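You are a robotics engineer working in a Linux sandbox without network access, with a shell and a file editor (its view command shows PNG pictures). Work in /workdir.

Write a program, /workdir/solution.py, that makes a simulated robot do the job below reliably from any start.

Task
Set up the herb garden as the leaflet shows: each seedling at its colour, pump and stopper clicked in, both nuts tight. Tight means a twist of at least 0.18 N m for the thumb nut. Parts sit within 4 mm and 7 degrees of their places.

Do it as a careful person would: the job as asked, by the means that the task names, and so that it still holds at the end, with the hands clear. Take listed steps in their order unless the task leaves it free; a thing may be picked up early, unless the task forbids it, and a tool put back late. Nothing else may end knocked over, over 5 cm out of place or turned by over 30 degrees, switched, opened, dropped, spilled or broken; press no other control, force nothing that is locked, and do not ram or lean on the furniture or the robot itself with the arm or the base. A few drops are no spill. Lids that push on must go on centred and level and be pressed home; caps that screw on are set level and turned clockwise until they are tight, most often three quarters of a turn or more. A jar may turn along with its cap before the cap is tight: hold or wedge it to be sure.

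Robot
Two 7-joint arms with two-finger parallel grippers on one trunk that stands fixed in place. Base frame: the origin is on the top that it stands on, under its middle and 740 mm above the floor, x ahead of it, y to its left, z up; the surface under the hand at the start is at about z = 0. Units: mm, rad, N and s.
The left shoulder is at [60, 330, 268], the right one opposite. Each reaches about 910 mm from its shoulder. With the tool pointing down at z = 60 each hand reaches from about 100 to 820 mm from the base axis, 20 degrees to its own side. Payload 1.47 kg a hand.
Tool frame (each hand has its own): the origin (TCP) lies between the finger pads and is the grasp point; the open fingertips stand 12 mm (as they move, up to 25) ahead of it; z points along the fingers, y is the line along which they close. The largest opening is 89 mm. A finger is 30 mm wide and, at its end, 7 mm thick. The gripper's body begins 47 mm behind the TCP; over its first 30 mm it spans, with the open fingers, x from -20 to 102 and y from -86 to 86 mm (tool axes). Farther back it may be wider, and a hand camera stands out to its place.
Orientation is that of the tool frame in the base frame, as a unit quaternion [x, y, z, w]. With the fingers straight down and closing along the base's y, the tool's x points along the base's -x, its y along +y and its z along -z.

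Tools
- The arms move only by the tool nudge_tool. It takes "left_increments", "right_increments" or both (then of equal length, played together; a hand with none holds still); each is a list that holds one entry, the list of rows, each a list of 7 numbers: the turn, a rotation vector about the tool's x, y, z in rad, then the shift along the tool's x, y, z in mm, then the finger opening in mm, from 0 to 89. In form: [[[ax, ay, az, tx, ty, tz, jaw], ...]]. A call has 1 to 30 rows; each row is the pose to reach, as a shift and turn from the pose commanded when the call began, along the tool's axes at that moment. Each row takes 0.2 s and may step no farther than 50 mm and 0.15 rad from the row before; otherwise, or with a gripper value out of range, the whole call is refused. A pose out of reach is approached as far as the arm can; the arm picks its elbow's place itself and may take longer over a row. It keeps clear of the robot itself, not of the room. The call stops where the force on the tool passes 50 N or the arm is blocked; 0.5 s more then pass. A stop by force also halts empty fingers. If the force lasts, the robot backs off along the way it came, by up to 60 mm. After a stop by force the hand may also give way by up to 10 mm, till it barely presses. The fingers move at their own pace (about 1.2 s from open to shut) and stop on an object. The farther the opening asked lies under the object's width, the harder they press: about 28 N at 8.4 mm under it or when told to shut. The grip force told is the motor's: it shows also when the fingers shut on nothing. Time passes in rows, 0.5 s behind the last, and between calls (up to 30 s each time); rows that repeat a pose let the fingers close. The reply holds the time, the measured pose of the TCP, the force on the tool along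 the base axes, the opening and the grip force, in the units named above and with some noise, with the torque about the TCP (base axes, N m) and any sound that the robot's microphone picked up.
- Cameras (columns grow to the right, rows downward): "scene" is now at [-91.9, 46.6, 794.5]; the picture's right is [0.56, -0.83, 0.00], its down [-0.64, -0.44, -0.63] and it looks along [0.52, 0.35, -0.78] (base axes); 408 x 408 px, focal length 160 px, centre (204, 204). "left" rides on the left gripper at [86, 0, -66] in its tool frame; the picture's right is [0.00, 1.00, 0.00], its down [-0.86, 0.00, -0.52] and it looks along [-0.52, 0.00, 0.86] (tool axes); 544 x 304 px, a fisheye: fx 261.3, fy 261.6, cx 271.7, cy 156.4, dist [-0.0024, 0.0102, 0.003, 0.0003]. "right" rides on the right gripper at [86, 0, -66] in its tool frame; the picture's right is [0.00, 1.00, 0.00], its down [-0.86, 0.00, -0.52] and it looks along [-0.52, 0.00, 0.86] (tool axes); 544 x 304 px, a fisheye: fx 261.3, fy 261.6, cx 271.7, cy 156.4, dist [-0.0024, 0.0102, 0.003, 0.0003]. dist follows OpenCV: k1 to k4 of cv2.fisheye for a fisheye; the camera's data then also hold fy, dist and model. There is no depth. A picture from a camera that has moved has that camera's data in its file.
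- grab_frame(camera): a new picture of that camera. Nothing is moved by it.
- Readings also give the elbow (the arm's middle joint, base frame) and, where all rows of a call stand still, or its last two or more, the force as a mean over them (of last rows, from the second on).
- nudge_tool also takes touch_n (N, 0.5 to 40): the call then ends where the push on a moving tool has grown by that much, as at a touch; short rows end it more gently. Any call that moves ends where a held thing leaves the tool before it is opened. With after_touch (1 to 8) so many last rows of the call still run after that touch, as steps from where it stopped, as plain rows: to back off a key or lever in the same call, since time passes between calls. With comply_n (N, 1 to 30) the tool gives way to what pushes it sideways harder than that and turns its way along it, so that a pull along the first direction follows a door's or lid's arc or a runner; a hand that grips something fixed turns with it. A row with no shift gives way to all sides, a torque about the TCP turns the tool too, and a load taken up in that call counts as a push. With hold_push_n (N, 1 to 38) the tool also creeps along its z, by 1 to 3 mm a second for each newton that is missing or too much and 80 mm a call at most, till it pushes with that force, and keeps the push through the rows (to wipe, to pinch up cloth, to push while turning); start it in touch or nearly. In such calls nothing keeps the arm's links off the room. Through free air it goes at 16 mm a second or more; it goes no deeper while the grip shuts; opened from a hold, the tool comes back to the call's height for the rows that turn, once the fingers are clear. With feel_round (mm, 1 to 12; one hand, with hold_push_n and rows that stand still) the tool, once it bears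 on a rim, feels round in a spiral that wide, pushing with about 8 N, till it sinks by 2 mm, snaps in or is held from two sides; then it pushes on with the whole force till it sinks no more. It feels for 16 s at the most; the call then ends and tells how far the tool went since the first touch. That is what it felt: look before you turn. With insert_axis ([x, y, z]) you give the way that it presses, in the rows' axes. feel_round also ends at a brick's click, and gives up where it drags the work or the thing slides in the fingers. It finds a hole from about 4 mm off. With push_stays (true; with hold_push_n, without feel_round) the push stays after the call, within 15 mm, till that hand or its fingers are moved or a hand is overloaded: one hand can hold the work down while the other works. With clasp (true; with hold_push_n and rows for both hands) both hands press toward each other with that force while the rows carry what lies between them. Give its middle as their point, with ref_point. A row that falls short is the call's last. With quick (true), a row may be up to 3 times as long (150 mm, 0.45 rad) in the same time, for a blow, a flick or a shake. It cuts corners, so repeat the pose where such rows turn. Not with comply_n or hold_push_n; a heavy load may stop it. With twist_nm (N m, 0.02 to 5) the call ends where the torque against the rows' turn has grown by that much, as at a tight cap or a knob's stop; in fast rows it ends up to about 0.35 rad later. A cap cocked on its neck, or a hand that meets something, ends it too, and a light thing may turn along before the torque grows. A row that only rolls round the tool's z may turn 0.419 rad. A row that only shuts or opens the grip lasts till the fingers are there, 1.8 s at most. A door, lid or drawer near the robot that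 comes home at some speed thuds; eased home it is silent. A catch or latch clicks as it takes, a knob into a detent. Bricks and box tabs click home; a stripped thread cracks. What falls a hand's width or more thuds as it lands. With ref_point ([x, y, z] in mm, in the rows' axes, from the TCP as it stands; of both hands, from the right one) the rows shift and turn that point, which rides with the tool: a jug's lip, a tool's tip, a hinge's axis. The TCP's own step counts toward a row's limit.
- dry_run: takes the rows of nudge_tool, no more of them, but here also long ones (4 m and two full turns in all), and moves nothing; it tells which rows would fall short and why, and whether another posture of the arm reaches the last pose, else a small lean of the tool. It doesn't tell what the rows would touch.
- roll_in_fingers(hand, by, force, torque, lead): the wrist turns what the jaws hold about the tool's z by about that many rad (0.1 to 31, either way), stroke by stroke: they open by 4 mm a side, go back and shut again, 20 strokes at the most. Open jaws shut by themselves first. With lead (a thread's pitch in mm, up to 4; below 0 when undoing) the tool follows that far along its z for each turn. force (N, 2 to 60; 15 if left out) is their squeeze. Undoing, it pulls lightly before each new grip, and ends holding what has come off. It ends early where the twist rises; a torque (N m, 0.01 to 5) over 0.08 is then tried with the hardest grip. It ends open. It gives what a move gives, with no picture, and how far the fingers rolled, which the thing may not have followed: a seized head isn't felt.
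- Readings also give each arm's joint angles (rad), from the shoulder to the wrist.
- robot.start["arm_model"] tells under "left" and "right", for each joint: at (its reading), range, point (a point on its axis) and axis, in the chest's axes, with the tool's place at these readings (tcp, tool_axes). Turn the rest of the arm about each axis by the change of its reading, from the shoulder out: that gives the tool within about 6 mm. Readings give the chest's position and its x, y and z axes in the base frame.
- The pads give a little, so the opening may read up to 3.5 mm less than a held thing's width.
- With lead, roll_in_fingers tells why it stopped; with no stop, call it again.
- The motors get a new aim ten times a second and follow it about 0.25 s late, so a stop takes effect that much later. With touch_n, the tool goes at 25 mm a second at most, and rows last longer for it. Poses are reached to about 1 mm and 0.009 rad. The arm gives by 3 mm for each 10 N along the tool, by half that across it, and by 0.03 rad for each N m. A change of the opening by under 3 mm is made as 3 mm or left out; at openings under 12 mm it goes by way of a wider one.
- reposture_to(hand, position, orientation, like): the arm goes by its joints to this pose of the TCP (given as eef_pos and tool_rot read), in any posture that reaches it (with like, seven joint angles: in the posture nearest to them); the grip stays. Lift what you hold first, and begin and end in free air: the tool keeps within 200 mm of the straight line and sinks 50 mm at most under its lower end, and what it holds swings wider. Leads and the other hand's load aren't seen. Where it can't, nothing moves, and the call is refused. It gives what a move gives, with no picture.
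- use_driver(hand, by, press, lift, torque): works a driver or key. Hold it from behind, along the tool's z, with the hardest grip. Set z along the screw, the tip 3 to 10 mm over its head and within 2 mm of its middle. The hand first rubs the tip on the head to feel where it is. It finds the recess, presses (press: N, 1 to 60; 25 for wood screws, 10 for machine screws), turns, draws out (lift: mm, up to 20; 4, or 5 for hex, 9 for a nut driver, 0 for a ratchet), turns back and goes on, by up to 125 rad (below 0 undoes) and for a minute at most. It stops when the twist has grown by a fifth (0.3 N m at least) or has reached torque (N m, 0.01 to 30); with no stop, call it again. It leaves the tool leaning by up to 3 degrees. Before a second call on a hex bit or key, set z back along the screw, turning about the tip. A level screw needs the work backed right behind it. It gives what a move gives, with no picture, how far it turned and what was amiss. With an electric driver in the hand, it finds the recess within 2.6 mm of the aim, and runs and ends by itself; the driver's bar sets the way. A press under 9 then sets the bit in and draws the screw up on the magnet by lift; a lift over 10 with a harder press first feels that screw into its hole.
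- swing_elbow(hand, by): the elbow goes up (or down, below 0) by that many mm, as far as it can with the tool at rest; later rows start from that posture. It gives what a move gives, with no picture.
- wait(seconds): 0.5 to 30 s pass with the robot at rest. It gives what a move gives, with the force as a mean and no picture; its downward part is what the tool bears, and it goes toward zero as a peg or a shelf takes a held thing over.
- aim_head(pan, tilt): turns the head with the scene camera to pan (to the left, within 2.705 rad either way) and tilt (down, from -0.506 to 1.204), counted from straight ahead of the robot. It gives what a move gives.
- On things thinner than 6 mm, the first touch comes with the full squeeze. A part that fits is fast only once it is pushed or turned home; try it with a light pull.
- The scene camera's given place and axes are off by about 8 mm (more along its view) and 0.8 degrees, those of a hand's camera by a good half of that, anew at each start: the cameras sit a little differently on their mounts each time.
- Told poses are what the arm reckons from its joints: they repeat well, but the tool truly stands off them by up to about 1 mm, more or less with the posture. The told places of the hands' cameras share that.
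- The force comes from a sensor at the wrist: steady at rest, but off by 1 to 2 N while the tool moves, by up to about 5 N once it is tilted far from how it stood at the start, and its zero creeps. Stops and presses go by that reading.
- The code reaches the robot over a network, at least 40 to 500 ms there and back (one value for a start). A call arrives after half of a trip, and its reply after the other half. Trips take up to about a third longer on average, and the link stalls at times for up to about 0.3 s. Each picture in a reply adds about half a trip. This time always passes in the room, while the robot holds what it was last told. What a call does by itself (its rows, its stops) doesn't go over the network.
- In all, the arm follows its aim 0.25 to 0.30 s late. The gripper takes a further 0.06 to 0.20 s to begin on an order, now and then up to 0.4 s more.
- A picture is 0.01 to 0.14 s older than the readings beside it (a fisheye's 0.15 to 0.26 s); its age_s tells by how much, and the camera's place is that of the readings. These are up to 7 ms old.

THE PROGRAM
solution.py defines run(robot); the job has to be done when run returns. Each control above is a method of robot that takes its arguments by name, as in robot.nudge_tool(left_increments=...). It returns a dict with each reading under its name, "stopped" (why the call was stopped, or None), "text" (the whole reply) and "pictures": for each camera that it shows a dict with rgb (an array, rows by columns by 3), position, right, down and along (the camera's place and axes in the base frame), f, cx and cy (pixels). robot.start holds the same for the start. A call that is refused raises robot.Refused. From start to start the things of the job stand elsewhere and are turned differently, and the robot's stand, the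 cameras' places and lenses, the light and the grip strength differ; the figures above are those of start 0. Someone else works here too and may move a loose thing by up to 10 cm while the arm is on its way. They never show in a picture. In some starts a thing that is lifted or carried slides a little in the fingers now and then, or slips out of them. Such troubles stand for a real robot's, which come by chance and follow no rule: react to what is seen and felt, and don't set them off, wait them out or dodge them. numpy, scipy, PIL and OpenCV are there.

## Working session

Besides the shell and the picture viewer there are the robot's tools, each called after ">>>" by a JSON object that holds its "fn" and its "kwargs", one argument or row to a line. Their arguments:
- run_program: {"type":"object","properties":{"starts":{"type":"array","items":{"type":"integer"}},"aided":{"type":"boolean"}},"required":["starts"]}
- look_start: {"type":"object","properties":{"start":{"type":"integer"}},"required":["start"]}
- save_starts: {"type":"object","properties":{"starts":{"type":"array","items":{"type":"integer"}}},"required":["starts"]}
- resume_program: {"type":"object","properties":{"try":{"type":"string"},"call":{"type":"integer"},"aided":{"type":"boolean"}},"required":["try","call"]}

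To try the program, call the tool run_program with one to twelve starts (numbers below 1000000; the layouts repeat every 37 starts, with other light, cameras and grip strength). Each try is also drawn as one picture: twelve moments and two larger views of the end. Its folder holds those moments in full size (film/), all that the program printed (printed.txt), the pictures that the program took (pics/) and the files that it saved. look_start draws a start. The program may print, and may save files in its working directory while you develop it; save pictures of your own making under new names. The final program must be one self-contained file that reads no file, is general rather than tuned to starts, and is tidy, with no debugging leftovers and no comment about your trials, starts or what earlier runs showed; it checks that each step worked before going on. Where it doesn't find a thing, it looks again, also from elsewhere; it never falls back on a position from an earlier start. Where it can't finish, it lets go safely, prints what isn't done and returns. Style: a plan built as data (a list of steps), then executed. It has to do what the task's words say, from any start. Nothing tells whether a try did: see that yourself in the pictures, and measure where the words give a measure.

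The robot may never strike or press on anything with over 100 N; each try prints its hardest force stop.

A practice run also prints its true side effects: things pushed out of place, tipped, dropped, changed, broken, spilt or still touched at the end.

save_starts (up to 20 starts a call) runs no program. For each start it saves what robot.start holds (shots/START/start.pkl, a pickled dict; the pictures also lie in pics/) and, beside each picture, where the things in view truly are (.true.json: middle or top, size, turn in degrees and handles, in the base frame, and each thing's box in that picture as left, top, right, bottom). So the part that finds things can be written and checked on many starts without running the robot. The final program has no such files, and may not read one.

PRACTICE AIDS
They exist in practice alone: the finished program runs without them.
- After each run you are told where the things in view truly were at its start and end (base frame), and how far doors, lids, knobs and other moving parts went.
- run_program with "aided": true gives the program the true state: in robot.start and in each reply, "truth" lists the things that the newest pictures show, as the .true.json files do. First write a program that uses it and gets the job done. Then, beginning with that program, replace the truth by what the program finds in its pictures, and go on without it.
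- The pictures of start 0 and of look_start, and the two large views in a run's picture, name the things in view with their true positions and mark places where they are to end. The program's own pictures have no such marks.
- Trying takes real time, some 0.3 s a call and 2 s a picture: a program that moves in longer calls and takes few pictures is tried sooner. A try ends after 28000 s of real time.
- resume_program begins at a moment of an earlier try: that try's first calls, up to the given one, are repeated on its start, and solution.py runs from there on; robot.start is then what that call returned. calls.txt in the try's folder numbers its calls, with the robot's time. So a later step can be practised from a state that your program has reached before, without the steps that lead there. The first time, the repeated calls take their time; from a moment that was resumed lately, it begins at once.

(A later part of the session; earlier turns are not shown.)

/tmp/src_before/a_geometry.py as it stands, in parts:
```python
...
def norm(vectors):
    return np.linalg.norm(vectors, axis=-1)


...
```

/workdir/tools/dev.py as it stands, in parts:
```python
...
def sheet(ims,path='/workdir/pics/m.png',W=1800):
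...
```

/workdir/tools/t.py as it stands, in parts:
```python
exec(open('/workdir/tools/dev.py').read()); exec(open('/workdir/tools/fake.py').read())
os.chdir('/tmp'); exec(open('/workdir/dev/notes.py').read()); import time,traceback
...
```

View /workdir/runs/035_start1001/film.png

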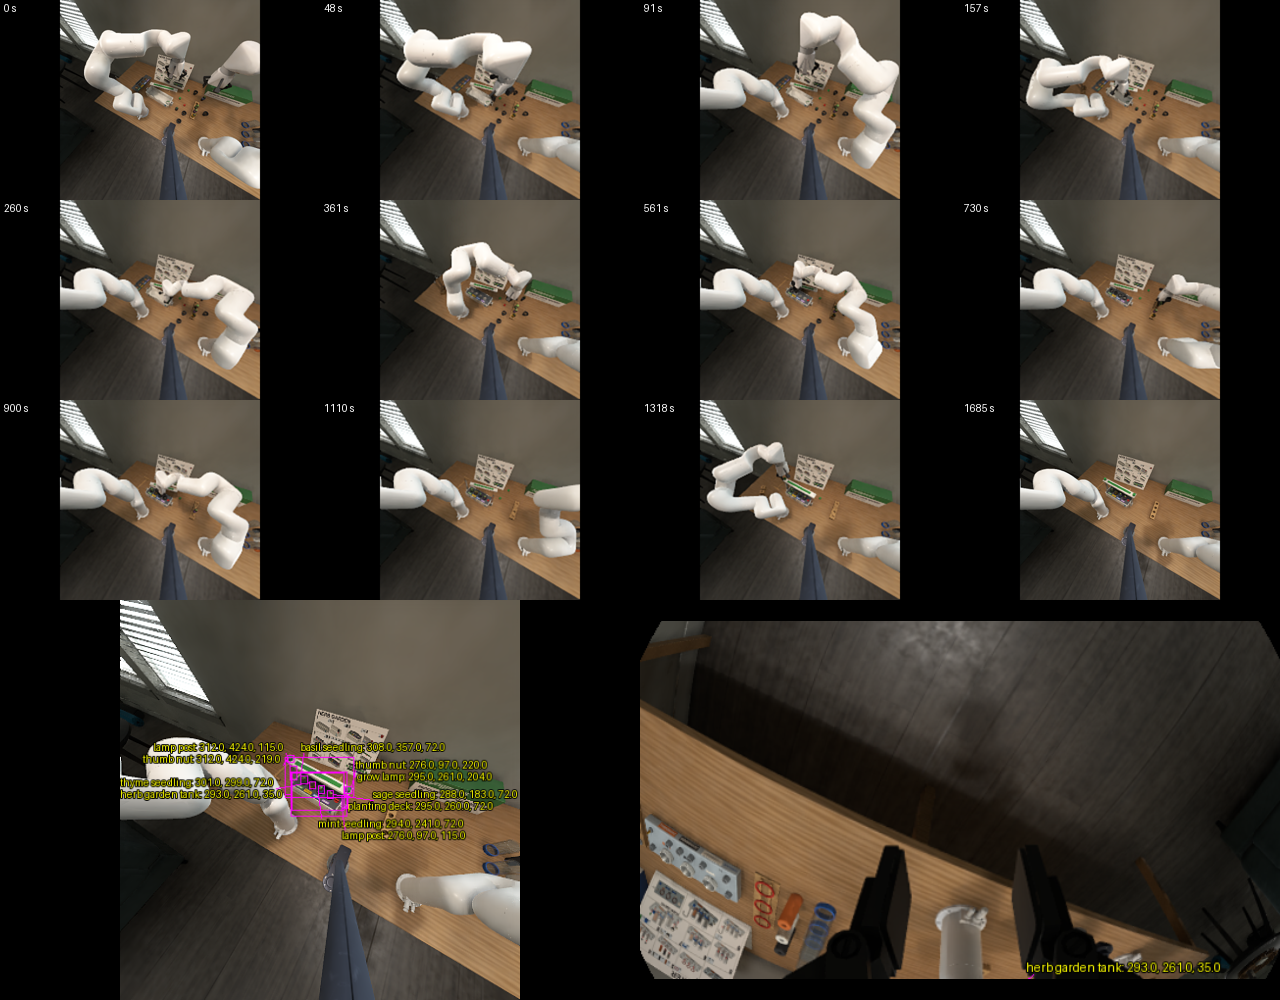

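```bash
cd /workdir; cat > tools/endpics.py <<'EOF'
import sys,glob,cv2,numpy as np
exec(open('/workdir/tools/dev.py').read())
ims=[]
for r in sys.argv[1:]:
    fs=sorted(glob.glob(f'/workdir/runs/{r}/pics/*_[lr]*.png'),key=lambda f:int(os.path.basename(f).split('_')[0]))
    # last picture, and the picture that shows most red
    def red(f):
        a=cv2.imread(f).astype(int); return np.sum((a[...,2]>2.2*a[...,1])&(a[...,2]>2.2*a[...,0])&(a[...,2]>70))
    late=fs[int(len(fs)*.6):]
    for f in (max(late,key=red),fs[-2],fs[-1]):
        im=(255*(cv2.imread(f)/255)**.75).astype(np.uint8); cv2.putText(im,r[4:]+' '+os.path.basename(f)[:-4],(30,20),0,.6,(0,255,255),1); ims.append(im)
sheet(ims,W=1650)
EOF
python3 tools/endpics.py 035_start100{1,2,3,4,5,6}
cat > tools/seats.py <<'EOF'
"""stdin: lines 'start: truth text'; prints the worst offsets from the seats in the tank's frame"""
import sys,re,numpy as np
SEAT={'deck':[(0,0,72)],'basket':[(x,2,52) for x in(-98,-40,18,76)],'basil':[(-98,2,72)],'thyme':[(-40,2,72)],'mint':[(18,2,72)],'sage':[(76,2,72)],
'post':[(-164,0,115),(164,0,115)],'grow lamp':[(0,0,204)],'nut':[(-164,0,219.5),(164,0,219.5)],'stopper':[(122,0,70)]}
for line in sys.stdin:
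    T=[(n,np.array(eval(p)),float(y)) for n,p,y in re.findall(r'([a-z ]+) middle (\[.*?\]), turned (\S+)',line)]
    tank=[t for t in T if 'tank' in t[0]][0]; best=None
    for dy in np.arange(-.5,.51,.1):
        a=np.radians(tank[2]+dy); R=np.array([[np.cos(a),np.sin(a),0],[-np.sin(a),np.cos(a),0],[0,0,1]]); o={}
        for n,p,y in T:
            for k,S in SEAT.items():
                if k in n and not(k=='nut' and 'net' in n): o[k]=max(o.get(k,0),min(np.linalg.norm(R@(p-tank[1]*(1,1,0))-s) for s in S))
        if best is None or sum(v*v for v in o.values())<sum(v*v for v in best.values()): best=o
    print(line.split(':')[0],{k:round(float(v),1) for k,v in best.items()})
EOF
python3 tools/seats.py <<'EOF'
1001: herb garden tank middle [293.0, 261.0, 35.0], turned -96.0 degrees; planting deck middle [295.0, 260.0, 72.0], turned -96.0 degrees; basil seedling middle [308.0, 357.0, 72.0], turned 158.0 degrees; thyme seedling middle [301.0, 299.0, 72.0], turned -67.0 degrees; mint seedling middle [294.0, 241.0, 72.0], turned 161.0 degrees; sage seedling middle [288.0, 183.0, 72.0], turned -66.0 degrees; lamp post middle [312.0, 424.0, 115.0], turned 82.0 degrees; lamp post middle [276.0, 97.0, 115.0], turned 172.0 degrees; grow lamp middle [295.0, 261.0, 204.0], turned 84.0 degrees; thumb nut middle [276.0, 97.0, 220.0], turned 160.0 degrees; thumb nut middle [312.0, 424.0, 219.0], turned -111.0 degrees
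1002: herb garden tank middle [243.0, 83.0, 35.0], turned 121.0 degrees; planting deck middle [242.0, 84.0, 72.0], turned 121.0 degrees; net basket middle [202.0, 148.0, 52.0], turned -93.0 degrees; basil seedling middle [291.0, 0.0, 72.0], turned -29.0 degrees; net basket middle [261.0, 48.0, 52.0], turned -91.0 degrees; thyme seedling middle [260.0, 48.0, 72.0], turned -179.0 degrees; net basket middle [231.0, 99.0, 52.0], turned 61.0 degrees; mint seedling middle [230.0, 100.0, 72.0], turned -32.0 degrees; net basket middle [291.0, -1.0, 52.0], turned 47.0 degrees; sage seedling middle [202.0, 148.0, 72.0], turned 140.0 degrees; lamp post middle [159.0, 224.0, 115.0], turned -150.0 degrees; lamp post middle [326.0, -59.0, 115.0], turned -151.0 degrees; grow lamp middle [242.0, 83.0, 204.0], turned -59.0 degrees; thumb nut middle [159.0, 224.0, 219.0], turned -47.0 degrees; thumb nut middle [326.0, -59.0, 219.0], turned 133.0 degrees
1003: herb garden tank middle [204.0, 541.0, 35.0], turned 13.0 degrees; planting deck middle [204.0, 543.0, 72.0], turned 13.0 degrees; net basket middle [164.0, 535.0, 52.0], turned 104.0 degrees; basil seedling middle [108.0, 522.0, 72.0], turned 51.0 degrees; net basket middle [278.0, 562.0, 52.0], turned 119.0 degrees; thyme seedling middle [165.0, 535.0, 72.0], turned -22.0 degrees; net basket middle [108.0, 522.0, 52.0], turned -152.0 degrees; mint seedling middle [221.0, 549.0, 72.0], turned 13.0 degrees; net basket middle [221.0, 549.0, 52.0], turned -180.0 degrees; sage seedling middle [277.0, 562.0, 72.0], turned -63.0 degrees; lamp post middle [364.0, 579.0, 115.0], turned -169.0 degrees; lamp post middle [44.0, 504.0, 115.0], turned 13.0 degrees; grow lamp middle [204.0, 542.0, 204.0], turned -167.0 degrees; thumb nut middle [364.0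, 579.0, 219.0], turned -95.0 degrees; thumb nut middle [44.0, 504.0, 219.0], turned 126.0 degrees; filler stopper middle [323.0, 570.0, 70.0], turned 13.0 degrees
1004: herb garden tank middle [258.0, 179.0, 35.0], turned 63.0 degrees; planting deck middle [259.0, 179.0, 72.0], turned 63.0 degrees; net basket middle [292.0, 248.0, 52.0], turned -51.0 degrees; basil seedling middle [212.0, 92.0, 72.0], turned 5.0 degrees; net basket middle [239.0, 145.0, 52.0], turned -96.0 degrees; thyme seedling middle [238.0, 145.0, 72.0], turned -83.0 degrees; net basket middle [265.0, 196.0, 52.0], turned -101.0 degrees; mint seedling middle [265.0, 196.0, 72.0], turned -142.0 degrees; net basket middle [212.0, 93.0, 52.0], turned -171.0 degrees; sage seedling middle [292.0, 248.0, 72.0], turned -41.0 degrees; lamp post middle [182.0, 33.0, 115.0], turned -119.0 degrees; lamp post middle [332.0, 325.0, 115.0], turned 152.0 degrees; grow lamp middle [259.0, 179.0, 204.0], turned 63.0 degrees; thumb nut middle [182.0, 33.0, 219.0], turned 73.0 degrees; thumb nut middle [332.0, 325.0, 219.0], turned -18.0 degrees; filler stopper middle [314.0, 288.0, 70.0], turned 63.0 degrees
1005: herb garden tank middle [274.0, -238.0, 35.0], turned -53.0 degrees; planting deck middle [274.0, -237.0, 72.0], turned -53.0 degrees; net basket middle [287.0, -249.0, 52.0], turned -175.0 degrees; basil seedling middle [217.0, -158.0, 72.0], turned 164.0 degrees; net basket middle [252.0, -204.0, 52.0], turned -41.0 degrees; thyme seedling middle [252.0, -204.0, 72.0], turned -22.0 degrees; net basket middle [322.0, -296.0, 52.0], turned -119.0 degrees; mint seedling middle [288.0, -249.0, 72.0], turned 154.0 degrees; net basket middle [218.0, -158.0, 52.0], turned -17.0 degrees; sage seedling middle [323.0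, -297.0, 72.0], turned -21.0 degrees; lamp post middle [176.0, -107.0, 115.0], turned 36.0 degrees; lamp post middle [373.0, -369.0, 115.0], turned -144.0 degrees; grow lamp middle [274.0, -240.0, 204.0], turned -53.0 degrees; thumb nut middle [176.0, -107.0, 219.0], turned -43.0 degrees; thumb nut middle [373.0, -369.0, 219.0], turned 36.0 degrees; filler stopper middle [348.0, -334.0, 70.0], turned 127.0 degrees
1006: herb garden tank middle [287.0, 268.0, 35.0], turned -90.0 degrees; planting deck middle [288.0, 268.0, 72.0], turned -91.0 degrees; net basket middle [288.0, 192.0, 52.0], turned 45.0 degrees; basil seedling middle [290.0, 366.0, 72.0], turned -133.0 degrees; net basket middle [290.0, 251.0, 52.0], turned 4.0 degrees; thyme seedling middle [290.0, 310.0, 72.0], turned -76.0 degrees; net basket middle [290.0, 365.0, 52.0], turned 61.0 degrees; mint seedling middle [289.0, 251.0, 72.0], turned 104.0 degrees; net basket middle [290.0, 309.0, 52.0], turned 30.0 degrees; sage seedling middle [287.0, 192.0, 72.0], turned -61.0 degrees; lamp post middle [287.0, 104.0, 115.0], turned 88.0 degrees; lamp post middle [289.0, 431.0, 115.0], turned -91.0 degrees; grow lamp middle [289.0, 269.0, 204.0], turned -91.0 degrees; thumb nut middle [287.0, 104.0, 219.0], turned -65.0 degrees; thumb nut middle [289.0, 431.0, 219.0], turned 136.0 degrees; filler stopper middle [286.0, 146.0, 70.0], turned -91.0 degrees
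EOF
```

```text
1001 {'deck': 2.2, 'basil': 2.6, 'thyme': 2.2, 'mint': 2.1, 'sage': 2.6, 'post': 1.4, 'grow lamp': 2.0, 'nut': 1.5}
1002 {'deck': 1.4, 'basket': 1.9, 'basil': 2.5, 'thyme': 1.6, 'mint': 3.3, 'sage': 0.9, 'post': 0.8, 'grow lamp': 1.0, 'nut': 1.0}
1003 {'deck': 2.0, 'basket': 1.9, 'basil': 1.4, 'thyme': 1.3, 'mint': 1.9, 'sage': 1.8, 'post': 0.6, 'grow lamp': 1.0, 'nut': 0.8, 'stopper': 1.2}
1004 {'deck': 1.0, 'basket': 1.3, 'basil': 0.9, 'thyme': 0.7, 'mint': 0.6, 'sage': 1.1, 'post': 1.0, 'grow lamp': 1.0, 'nut': 1.2, 'stopper': 0.5}
1005 {'deck': 1.0, 'basket': 2.2, 'basil': 0.8, 'thyme': 1.0, 'mint': 2.6, 'sage': 1.6, 'post': 0.9, 'grow lamp': 2.0, 'nut': 1.1, 'stopper': 1.4}
1006 {'deck': 1.0, 'basket': 1.5, 'basil': 0.3, 'thyme': 2.1, 'mint': 1.0, 'sage': 1.5, 'post': 1.3, 'grow lamp': 2.2, 'nut': 1.4, 'stopper': 0.1}
```

View /workdir/pics/m.png

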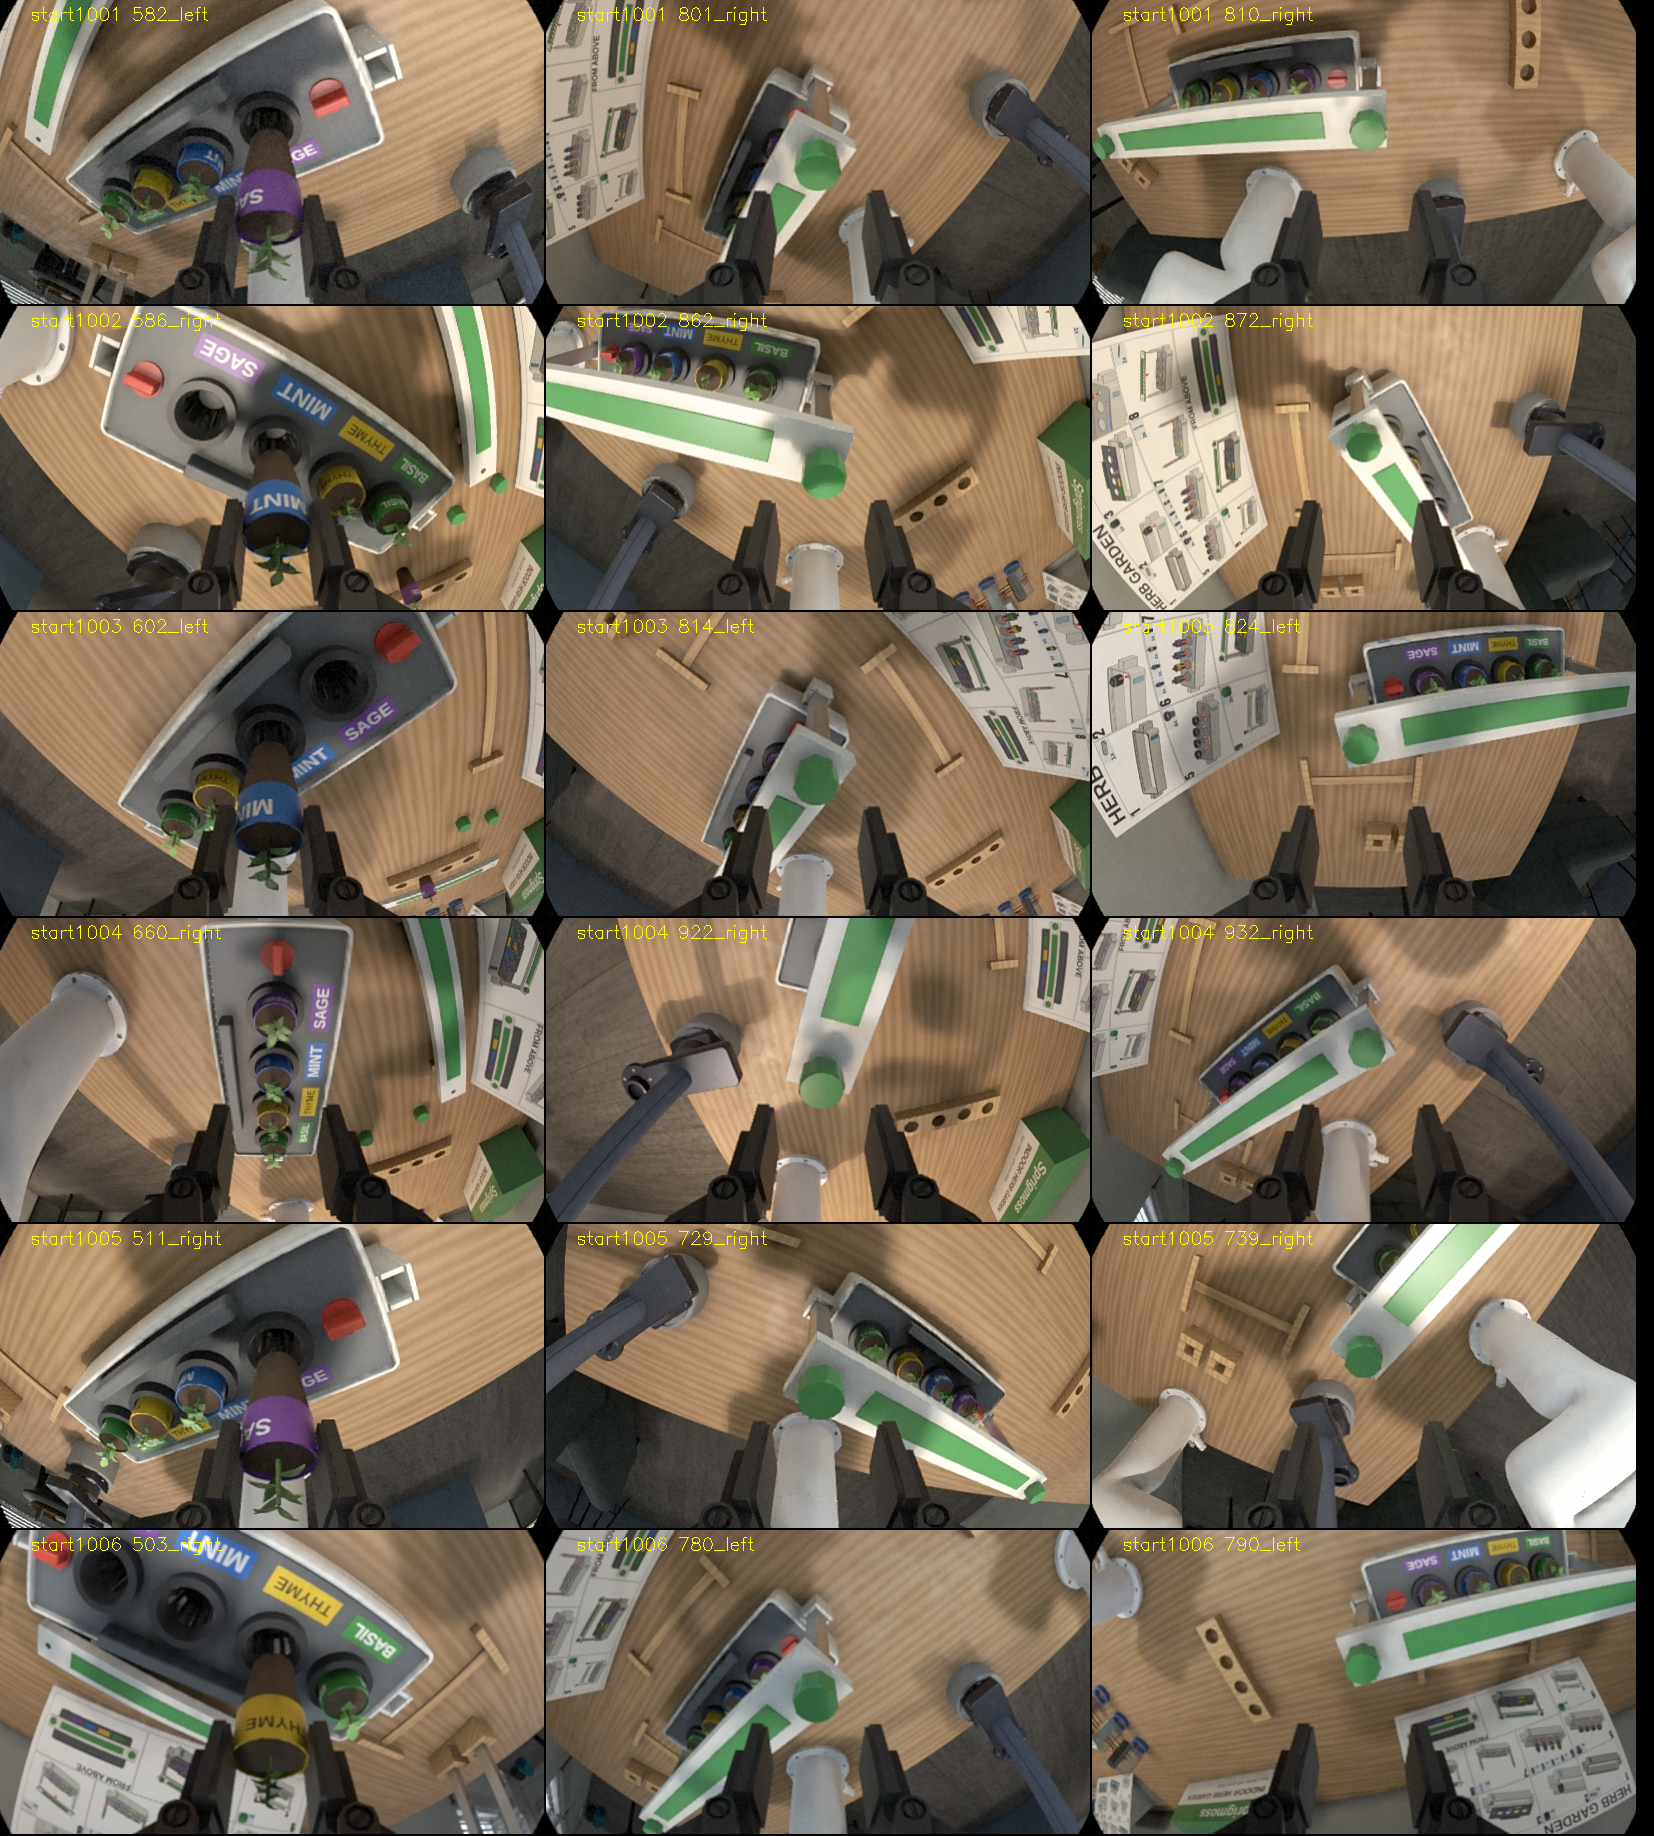

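>>> {"fn": "run_program", "kwargs": {
  "starts": [1007,1008,1009,1010,1011,1012]
}}

```text
start 1007: the program ran to its end; ended at 1873 s after 740 calls; force stops 0; side effects: none; picture: runs/036_start1007/film.png
truly, at the start (base frame, mm): herb garden tank middle [251.0, 241.0, 35.0], turned -79.0 degrees; planting deck middle [341.0, 501.0, 26.0], turned -1.0 degrees; net basket middle [134.0, 12.0, 26.0], turned 104.0 degrees; basil seedling middle [352.0, -205.0, 47.0], turned -90.0 degrees; net basket middle [350.0, -82.0, 26.0], turned -74.0 degrees; thyme seedling middle [287.0, -121.0, 43.0], turned 84.0 degrees; net basket middle [437.0, -39.0, 26.0], turned 131.0 degrees; mint seedling middle [546.0, -239.0, 43.0], turned 105.0 degrees; net basket middle [167.0, -157.0, 26.0], turned 53.0 degrees; sage seedling middle [298.0, -205.0, 47.0], turned -90.0 degrees; lamp post middle [236.0, 653.0, 115.0], turned -115.0 degrees; lamp post middle [294.0, 626.0, 115.0], turned -115.0 degrees; grow lamp middle [412.0, 190.0, 22.0], turned -93.0 degrees; water pump middle [193.0, -79.0, 17.0], turned -24.0 degrees; thumb nut middle [341.0, 3.0, 10.0], turned -59.0 degrees; thumb nut middle [583.0, -114.0, 10.0], turned -25.0 degrees
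truly, at the end (base frame, mm): herb garden tank middle [247.0, 242.0, 35.0], turned -79.0 degrees; planting deck middle [248.0, 242.0, 72.0], turned -79.0 degrees; net basket middle [232.0, 338.0, 52.0], turned 12.0 degrees; basil seedling middle [232.0, 338.0, 72.0], turned -139.0 degrees; net basket middle [243.0, 281.0, 52.0], turned -123.0 degrees; thyme seedling middle [243.0, 281.0, 72.0], turned -40.0 degrees; net basket middle [254.0, 224.0, 52.0], turned -66.0 degrees; mint seedling middle [254.0, 225.0, 72.0], turned 71.0 degrees; net basket middle [265.0, 168.0, 52.0], turned -101.0 degrees; sage seedling middle [265.0, 167.0, 72.0], turned -49.0 degrees; lamp post middle [280.0, 82.0, 115.0], turned 100.0 degrees; lamp post middle [215.0, 403.0, 115.0], turned -81.0 degrees; grow lamp middle [248.0, 241.0, 204.0], turned -79.0 degrees; thumb nut middle [280.0, 82.0, 219.0], turned 164.0 degrees; thumb nut middle [215.0, 403.0, 219.0], turned 88.0 degrees; filler stopper middle [272.0, 122.0, 70.0], turned 100.0 degrees
Trying again: stopped (right hand): the held thing left the tool; the commanded pose is now the measured one

start 1008: the program ran to its end; ended at 1741 s after 781 calls; force stops 0; side effects: none; picture: runs/036_start1008/film.png
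truly, at the start (base frame, mm): herb garden tank middle [251.0, 400.0, 35.0], turned -87.0 degrees; planting deck middle [304.0, 677.0, 26.0], turned 174.0 degrees; net basket middle [412.0, -104.0, 26.0], turned -66.0 degrees; basil seedling middle [338.0, -43.0, 43.0], turned 8.0 degrees; net basket middle [-21.0, 132.0, 26.0], turned 162.0 degrees; thyme seedling middle [81.0, -82.0, 43.0], turned -110.0 degrees; net basket middle [96.0, 210.0, 26.0], turned 155.0 degrees; mint seedling middle [334.0, 88.0, 43.0], turned -116.0 degrees; net basket middle [462.0, 37.0, 26.0], turned -151.0 degrees; sage seedling middle [245.0, -72.0, 43.0], turned -16.0 degrees; lamp post middle [215.0, 820.0, 115.0], turned -64.0 degrees; lamp post middle [272.0, 849.0, 115.0], turned -64.0 degrees; grow lamp middle [368.0, 401.0, 22.0], turned -89.0 degrees; water pump middle [214.0, 125.0, 17.0], turned 27.0 degrees; thumb nut middle [336.0, 177.0, 10.0], turned -174.0 degrees; thumb nut middle [400.0, 153.0, 10.0], turned 84.0 degrees
truly, at the end (base frame, mm): herb garden tank middle [245.0, 396.0, 35.0], turned -86.0 degrees; planting deck middle [247.0, 396.0, 72.0], turned -86.0 degrees; net basket middle [243.0, 493.0, 52.0], turned -4.0 degrees; basil seedling middle [243.0, 493.0, 72.0], turned 116.0 degrees; net basket middle [250.0, 378.0, 52.0], turned 108.0 degrees; thyme seedling middle [245.0, 435.0, 72.0], turned -17.0 degrees; net basket middle [255.0, 320.0, 52.0], turned -81.0 degrees; mint seedling middle [249.0, 379.0, 72.0], turned -52.0 degrees; net basket middle [245.0, 436.0, 52.0], turned -147.0 degrees; sage seedling middle [255.0, 320.0, 72.0], turned -148.0 degrees; lamp post middle [256.0, 232.0, 115.0], turned 3.0 degrees; grow lamp middle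 [246.0, 396.0, 204.0], turned -86.0 degrees; thumb nut middle [235.0, 560.0, 219.0], turned -28.0 degrees; thumb nut middle [256.0, 232.0, 219.0], turned -37.0 degrees

start 1009: the program ran to its end; ended at 1689 s after 697 calls; force stops 0; side effects: none; picture: runs/036_start1009/film.png
truly, at the start (base frame, mm): herb garden tank middle [276.0, 268.0, 35.0], turned 85.0 degrees; planting deck middle [340.0, 557.0, 26.0], turned -2.0 degrees; net basket middle [101.0, 56.0, 26.0], turned -57.0 degrees; basil seedling middle [309.0, -268.0, 43.0], turned -173.0 degrees; net basket middle [600.0, -49.0, 26.0], turned 93.0 degrees; thyme seedling middle [114.0, -79.0, 43.0], turned 97.0 degrees; net basket middle [383.0, -32.0, 26.0], turned -31.0 degrees; mint seedling middle [398.0, -227.0, 43.0], turned -88.0 degrees; net basket middle [563.0, 36.0, 26.0], turned 132.0 degrees; sage seedling middle [128.0, -135.0, 43.0], turned 76.0 degrees; lamp post middle [200.0, 672.0, 115.0], turned -58.0 degrees; lamp post middle [255.0, 706.0, 115.0], turned -58.0 degrees; grow lamp middle [416.0, 279.0, 22.0], turned 84.0 degrees; water pump middle [228.0, 10.0, 23.0], turned -60.0 degrees; thumb nut middle [431.0, 54.0, 10.0], turned -1.0 degrees; thumb nut middle [469.0, -168.0, 10.0], turned -75.0 degrees
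truly, at the end (base frame, mm): herb garden tank middle [280.0, 273.0, 35.0], turned 85.0 degrees; planting deck middle [280.0, 274.0, 72.0], turned 85.0 degrees; net basket middle [279.0, 291.0, 52.0], turned -91.0 degrees; basil seedling middle [269.0, 176.0, 72.0], turned -133.0 degrees; net basket middle [269.0, 176.0, 52.0], turned 73.0 degrees; thyme seedling middle [274.0, 234.0, 72.0], turned 107.0 degrees; net basket middle [275.0, 234.0, 52.0], turned -67.0 degrees; mint seedling middle [279.0, 292.0, 72.0], turned -123.0 degrees; net basket middle [284.0, 350.0, 52.0], turned -96.0 degrees; sage seedling middle [284.0, 350.0, 72.0], turned 146.0 degrees; lamp post middle [293.0, 436.0, 115.0], turned 85.0 degrees; lamp post middle [267.0, 109.0, 115.0], turned 174.0 degrees; grow lamp middle [280.0, 272.0, 204.0], turned 86.0 degrees; thumb nut middle [267.0, 109.0, 219.0], turned -82.0 degrees; thumb nut middle [293.0, 437.0, 219.0], turned 103.0 degrees; filler stopper middle [289.0, 395.0, 70.0], turned 85.0 degrees

start 1010: the program ran to its end; ended at 1769 s after 702 calls; force stops 0; side effects: none; picture: runs/036_start1010/film.png
truly, at the start (base frame, mm): herb garden tank middle [300.0, 230.0, 35.0], turned -87.0 degrees; planting deck middle [369.0, 571.0, 26.0], turned -2.0 degrees; net basket middle [151.0, -36.0, 26.0], turned 151.0 degrees; basil seedling middle [324.0, -162.0, 47.0], turned -89.0 degrees; net basket middle [181.0, 220.0, 26.0], turned 69.0 degrees; thyme seedling middle [56.0, -189.0, 43.0], turned -37.0 degrees; net basket middle [492.0, -235.0, 26.0], turned 86.0 degrees; mint seedling middle [493.0, -101.0, 43.0], turned -169.0 degrees; net basket middle [585.0, -62.0, 26.0], turned 71.0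 degrees; sage seedling middle [366.0, -103.0, 43.0], turned 73.0 degrees; lamp post middle [407.0, 685.0, 115.0], turned -93.0 degrees; lamp post middle [470.0, 681.0, 115.0], turned -93.0 degrees; grow lamp middle [422.0, 294.0, 22.0], turned 88.0 degrees; water pump middle [113.0, 54.0, 17.0], turned -52.0 degrees; thumb nut middle [400.0, -48.0, 10.0], turned 151.0 degrees; thumb nut middle [458.0, -27.0, 10.0], turned -47.0 degrees
truly, at the end (base frame, mm): herb garden tank middle [304.0, 235.0, 35.0], turned -85.0 degrees; planting deck middle [306.0, 234.0, 72.0], turned -85.0 degrees; net basket middle [304.0, 275.0, 52.0], turned -84.0 degrees; basil seedling middle [301.0, 332.0, 72.0], turned 95.0 degrees; net basket middle [315.0, 158.0, 52.0], turned 134.0 degrees; thyme seedling middle [305.0, 275.0, 72.0], turned -122.0 degrees; net basket middle [310.0, 216.0, 52.0], turned -89.0 degrees; mint seedling middle [310.0, 216.0, 72.0], turned -119.0 degrees; net basket middle [300.0, 332.0, 52.0], turned -101.0 degrees; sage seedling middle [315.0, 158.0, 72.0], turned 92.0 degrees; lamp post middle [318.0, 71.0, 115.0], turned 93.0 degrees; lamp post middle [292.0, 398.0, 115.0], turned 93.0 degrees; grow lamp middle [306.0, 236.0, 204.0], turned 94.0 degrees; thumb nut middle [318.0, 71.0, 219.0], turned -120.0 degrees; thumb nut middle [292.0, 398.0, 219.0], turned -56.0 degrees; filler stopper middle [316.0, 112.0, 70.0], turned -86.0 degrees

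start 1011: the program ran to its end; ended at 1612 s after 722 calls; force stops 0; side effects: none; picture: runs/036_start1011/film.png
truly, at the start (base frame, mm): herb garden tank middle [323.0, 248.0, 35.0], turned -95.0 degrees; planting deck middle [328.0, 541.0, 26.0], turned 174.0 degrees; net basket middle [335.0, -62.0, 26.0], turned 178.0 degrees; basil seedling middle [352.0, -155.0, 47.0], turned -90.0 degrees; net basket middle [259.0, -276.0, 26.0], turned -63.0 degrees; thyme seedling middle [244.0, -155.0, 47.0], turned -90.0 degrees; net basket middle [93.0, -111.0, 26.0], turned -170.0 degrees; mint seedling middle [500.0, -118.0, 43.0], turned -149.0 degrees; net basket middle [518.0, -256.0, 26.0], turned 133.0 degrees; sage seedling middle [194.0, -89.0, 43.0], turned -7.0 degrees; lamp post middle [249.0, 681.0, 115.0], turned -85.0 degrees; lamp post middle [313.0, 687.0, 115.0], turned -85.0 degrees; grow lamp middle [445.0, 207.0, 22.0], turned -90.0 degrees; water pump middle [227.0, -19.0, 23.0], turned -81.0 degrees; thumb nut middle [426.0, -24.0, 10.0], turned 171.0 degrees; thumb nut middle [573.0, -90.0, 10.0], turned -75.0 degrees
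truly, at the end (base frame, mm): herb garden tank middle [319.0, 247.0, 35.0], turned -95.0 degrees; planting deck middle [320.0, 246.0, 72.0], turned -95.0 degrees; net basket middle [326.0, 285.0, 52.0], turned -140.0 degrees; basil seedling middle [332.0, 342.0, 72.0], turned -20.0 degrees; net basket middle [332.0, 342.0, 52.0], turned 23.0 degrees; thyme seedling middle [326.0, 285.0, 72.0], turned -20.0 degrees; net basket middle [321.0, 227.0, 52.0], turned -127.0 degrees; mint seedling middle [321.0, 227.0, 72.0], turned 131.0 degrees; net basket middle [315.0, 169.0, 52.0], turned 31.0 degrees; sage seedling middle [315.0, 168.0, 72.0], turned 108.0 degrees; lamp post middle [334.0, 410.0, 115.0], turned -97.0 degrees; lamp post middle [305.0, 84.0, 115.0], turned 83.0 degrees; grow lamp middle [320.0, 247.0, 204.0], turned 85.0 degrees; thumb nut middle [305.0, 84.0, 219.0], turned -146.0 degrees; thumb nut middle [334.0, 410.0, 219.0], turned 45.0 degrees; filler stopper middle [310.0, 124.0, 70.0], turned -95.0 degrees

start 1012: the program ran to its end; ended at 1828 s after 712 calls; force stops 0; side effects: none; picture: runs/036_start1012/film.png
truly, at the start (base frame, mm): herb garden tank middle [198.0, 595.0, 35.0], turned -157.0 degrees; planting deck middle [247.0, 838.0, 26.0], turned -13.0 degrees; net basket middle [334.0, 400.0, 26.0], turned 118.0 degrees; basil seedling middle [477.0, 99.0, 43.0], turned 163.0 degrees; net basket middle [97.0, 198.0, 26.0], turned -57.0 degrees; thyme seedling middle [209.0, 33.0, 43.0], turned 77.0 degrees; net basket middle [431.0, 280.0, 26.0], turned 146.0 degrees; mint seedling middle [396.0, 50.0, 43.0], turned 168.0 degrees; net basket middle [159.0, 402.0, 26.0], turned 40.0 degrees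; sage seedling middle [300.0, 14.0, 43.0], turned 24.0 degrees; lamp post middle [337.0, 990.0, 115.0], turned -87.0 degrees; grow lamp middle [447.0, 543.0, 22.0], turned -90.0 degrees; water pump middle [189.0, 294.0, 17.0], turned 25.0 degrees; thumb nut middle [345.0, 303.0, 10.0], turned -10.0 degrees; thumb nut middle [474.0, 188.0, 10.0], turned -28.0 degrees; filler stopper middle [315.0, 255.0, 13.0], turned 102.0 degrees
truly, at the end (base frame, mm): herb garden tank middle [194.0, 596.0, 35.0], turned -156.0 degrees; planting deck middle [195.0, 596.0, 72.0], turned -157.0 degrees; net basket middle [285.0, 632.0, 52.0], turned 157.0 degrees; basil seedling middle [286.0, 633.0, 72.0], turned 127.0 degrees; net basket middle [179.0, 586.0, 52.0], turned 88.0 degrees; thyme seedling middle [233.0, 609.0, 72.0], turned -18.0 degrees; net basket middle [233.0, 609.0, 52.0], turned -82.0 degrees; mint seedling middle [178.0, 585.0, 72.0], turned -47.0 degrees; net basket middle [125.0, 563.0, 52.0], turned 79.0 degrees; sage seedling middle [124.0, 563.0, 72.0], turned 123.0 degrees; lamp post middle [345.0, 662.0, 115.0], turned 23.0 degrees; lamp post middle [44.0, 531.0, 115.0], turned 112.0 degrees; grow lamp middle [194.0, 595.0, 204.0], turned -156.0 degrees; thumb nut middle [44.0, 531.0, 219.0], turned -56.0 degrees; thumb nut middle [345.0, 662.0, 219.0], turned -71.0 degrees; filler stopper middle [83.0, 547.0, 70.0], turned -156.0 degrees
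```

```bash
cd /workdir; python3 tools/endpics.py 036_start10{07,08,09,10,11,12}
python3 tools/seats.py <<'EOF'
1007: herb garden tank middle [247.0, 242.0, 35.0], turned -79.0 degrees; planting deck middle [248.0, 242.0, 72.0], turned -79.0 degrees; net basket middle [232.0, 338.0, 52.0], turned 12.0 degrees; basil seedling middle [232.0, 338.0, 72.0], turned -139.0 degrees; net basket middle [243.0, 281.0, 52.0], turned -123.0 degrees; thyme seedling middle [243.0, 281.0, 72.0], turned -40.0 degrees; net basket middle [254.0, 224.0, 52.0], turned -66.0 degrees; mint seedling middle [254.0, 225.0, 72.0], turned 71.0 degrees; net basket middle [265.0, 168.0, 52.0], turned -101.0 degrees; sage seedling middle [265.0, 167.0, 72.0], turned -49.0 degrees; lamp post middle [280.0, 82.0, 115.0], turned 100.0 degrees; lamp post middle [215.0, 403.0, 115.0], turned -81.0 degrees; grow lamp middle [248.0, 241.0, 204.0], turned -79.0 degrees; thumb nut middle [280.0, 82.0, 219.0], turned 164.0 degrees; thumb nut middle [215.0, 403.0, 219.0], turned 88.0 degrees; filler stopper middle [272.0, 122.0, 70.0], turned 100.0 degrees
1008: herb garden tank middle [245.0, 396.0, 35.0], turned -86.0 degrees; planting deck middle [247.0, 396.0, 72.0], turned -86.0 degrees; net basket middle [243.0, 493.0, 52.0], turned -4.0 degrees; basil seedling middle [243.0, 493.0, 72.0], turned 116.0 degrees; net basket middle [250.0, 378.0, 52.0], turned 108.0 degrees; thyme seedling middle [245.0, 435.0, 72.0], turned -17.0 degrees; net basket middle [255.0, 320.0, 52.0], turned -81.0 degrees; mint seedling middle [249.0, 379.0, 72.0], turned -52.0 degrees; net basket middle [245.0, 436.0, 52.0], turned -147.0 degrees; sage seedling middle [255.0, 320.0, 72.0], turned -148.0 degrees; lamp post middle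 [256.0, 232.0, 115.0], turned 3.0 degrees; grow lamp middle [246.0, 396.0, 204.0], turned -86.0 degrees; thumb nut middle [235.0, 560.0, 219.0], turned -28.0 degrees; thumb nut middle [256.0, 232.0, 219.0], turned -37.0 degrees
1009: herb garden tank middle [280.0, 273.0, 35.0], turned 85.0 degrees; planting deck middle [280.0, 274.0, 72.0], turned 85.0 degrees; net basket middle [279.0, 291.0, 52.0], turned -91.0 degrees; basil seedling middle [269.0, 176.0, 72.0], turned -133.0 degrees; net basket middle [269.0, 176.0, 52.0], turned 73.0 degrees; thyme seedling middle [274.0, 234.0, 72.0], turned 107.0 degrees; net basket middle [275.0, 234.0, 52.0], turned -67.0 degrees; mint seedling middle [279.0, 292.0, 72.0], turned -123.0 degrees; net basket middle [284.0, 350.0, 52.0], turned -96.0 degrees; sage seedling middle [284.0, 350.0, 72.0], turned 146.0 degrees; lamp post middle [293.0, 436.0, 115.0], turned 85.0 degrees; lamp post middle [267.0, 109.0, 115.0], turned 174.0 degrees; grow lamp middle [280.0, 272.0, 204.0], turned 86.0 degrees; thumb nut middle [267.0, 109.0, 219.0], turned -82.0 degrees; thumb nut middle [293.0, 437.0, 219.0], turned 103.0 degrees; filler stopper middle [289.0, 395.0, 70.0], turned 85.0 degrees
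1010: herb garden tank middle [304.0, 235.0, 35.0], turned -85.0 degrees; planting deck middle [306.0, 234.0, 72.0], turned -85.0 degrees; net basket middle [304.0, 275.0, 52.0], turned -84.0 degrees; basil seedling middle [301.0, 332.0, 72.0], turned 95.0 degrees; net basket middle [315.0, 158.0, 52.0], turned 134.0 degrees; thyme seedling middle [305.0, 275.0, 72.0], turned -122.0 degrees; net basket middle [310.0, 216.0, 52.0], turned -89.0 degrees; mint seedling middle [310.0, 216.0, 72.0], turned -119.0 degrees; net basket middle [300.0, 332.0, 52.0], turned -101.0 degrees; sage seedling middle [315.0, 158.0, 72.0], turned 92.0 degrees; lamp post middle [318.0, 71.0, 115.0], turned 93.0 degrees; lamp post middle [292.0, 398.0, 115.0], turned 93.0 degrees; grow lamp middle [306.0, 236.0, 204.0], turned 94.0 degrees; thumb nut middle [318.0, 71.0, 219.0], turned -120.0 degrees; thumb nut middle [292.0, 398.0, 219.0], turned -56.0 degrees; filler stopper middle [316.0, 112.0, 70.0], turned -86.0 degrees
1011: herb garden tank middle [319.0, 247.0, 35.0], turned -95.0 degrees; planting deck middle [320.0, 246.0, 72.0], turned -95.0 degrees; net basket middle [326.0, 285.0, 52.0], turned -140.0 degrees; basil seedling middle [332.0, 342.0, 72.0], turned -20.0 degrees; net basket middle [332.0, 342.0, 52.0], turned 23.0 degrees; thyme seedling middle [326.0, 285.0, 72.0], turned -20.0 degrees; net basket middle [321.0, 227.0, 52.0], turned -127.0 degrees; mint seedling middle [321.0, 227.0, 72.0], turned 131.0 degrees; net basket middle [315.0, 169.0, 52.0], turned 31.0 degrees; sage seedling middle [315.0, 168.0, 72.0], turned 108.0 degrees; lamp post middle [334.0, 410.0, 115.0], turned -97.0 degrees; lamp post middle [305.0, 84.0, 115.0], turned 83.0 degrees; grow lamp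 middle [320.0, 247.0, 204.0], turned 85.0 degrees; thumb nut middle [305.0, 84.0, 219.0], turned -146.0 degrees; thumb nut middle [334.0, 410.0, 219.0], turned 45.0 degrees; filler stopper middle [310.0, 124.0, 70.0], turned -95.0 degrees
1012: herb garden tank middle [194.0, 596.0, 35.0], turned -156.0 degrees; planting deck middle [195.0, 596.0, 72.0], turned -157.0 degrees; net basket middle [285.0, 632.0, 52.0], turned 157.0 degrees; basil seedling middle [286.0, 633.0, 72.0], turned 127.0 degrees; net basket middle [179.0, 586.0, 52.0], turned 88.0 degrees; thyme seedling middle [233.0, 609.0, 72.0], turned -18.0 degrees; net basket middle [233.0, 609.0, 52.0], turned -82.0 degrees; mint seedling middle [178.0, 585.0, 72.0], turned -47.0 degrees; net basket middle [125.0, 563.0, 52.0], turned 79.0 degrees; sage seedling middle [124.0, 563.0, 72.0], turned 123.0 degrees; lamp post middle [345.0, 662.0, 115.0], turned 23.0 degrees; lamp post middle [44.0, 531.0, 115.0], turned 112.0 degrees; grow lamp middle [194.0, 595.0, 204.0], turned -156.0 degrees; thumb nut middle [44.0, 531.0, 219.0], turned -56.0 degrees; thumb nut middle [345.0, 662.0, 219.0], turned -71.0 degrees; filler stopper middle [83.0, 547.0, 70.0], turned -156.0 degrees
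EOF
```

```text
1007 {'deck': 1.0, 'basket': 2.3, 'basil': 2.3, 'thyme': 2.0, 'mint': 1.5, 'sage': 1.4, 'post': 1.2, 'grow lamp': 1.4, 'nut': 1.3, 'stopper': 1.2}
1008 {'deck': 2.0, 'basket': 2.9, 'basil': 2.8, 'thyme': 1.3, 'mint': 1.1, 'sage': 2.9, 'post': 0.4, 'grow lamp': 1.0, 'nut': 1.3}
1009 {'deck': 1.0, 'basket': 1.3, 'basil': 1.3, 'thyme': 1.1, 'mint': 1.0, 'sage': 1.1, 'post': 0.5, 'grow lamp': 1.0, 'nut': 0.7, 'stopper': 0.9}
1010 {'deck': 2.2, 'basket': 3.2, 'basil': 3.0, 'thyme': 2.2, 'mint': 2.8, 'sage': 3.2, 'post': 1.2, 'grow lamp': 2.2, 'nut': 1.3, 'stopper': 2.6}
1011 {'deck': 1.4, 'basket': 3.3, 'basil': 3.3, 'thyme': 2.2, 'mint': 2.5, 'sage': 3.2, 'post': 0.7, 'grow lamp': 1.0, 'nut': 0.8, 'stopper': 2.4}
1012 {'deck': 1.0, 'basket': 1.9, 'basil': 1.4, 'thyme': 1.9, 'mint': 2.0, 'sage': 1.4, 'post': 0.9, 'grow lamp': 1.0, 'nut': 1.0, 'stopper': 0.9}
```

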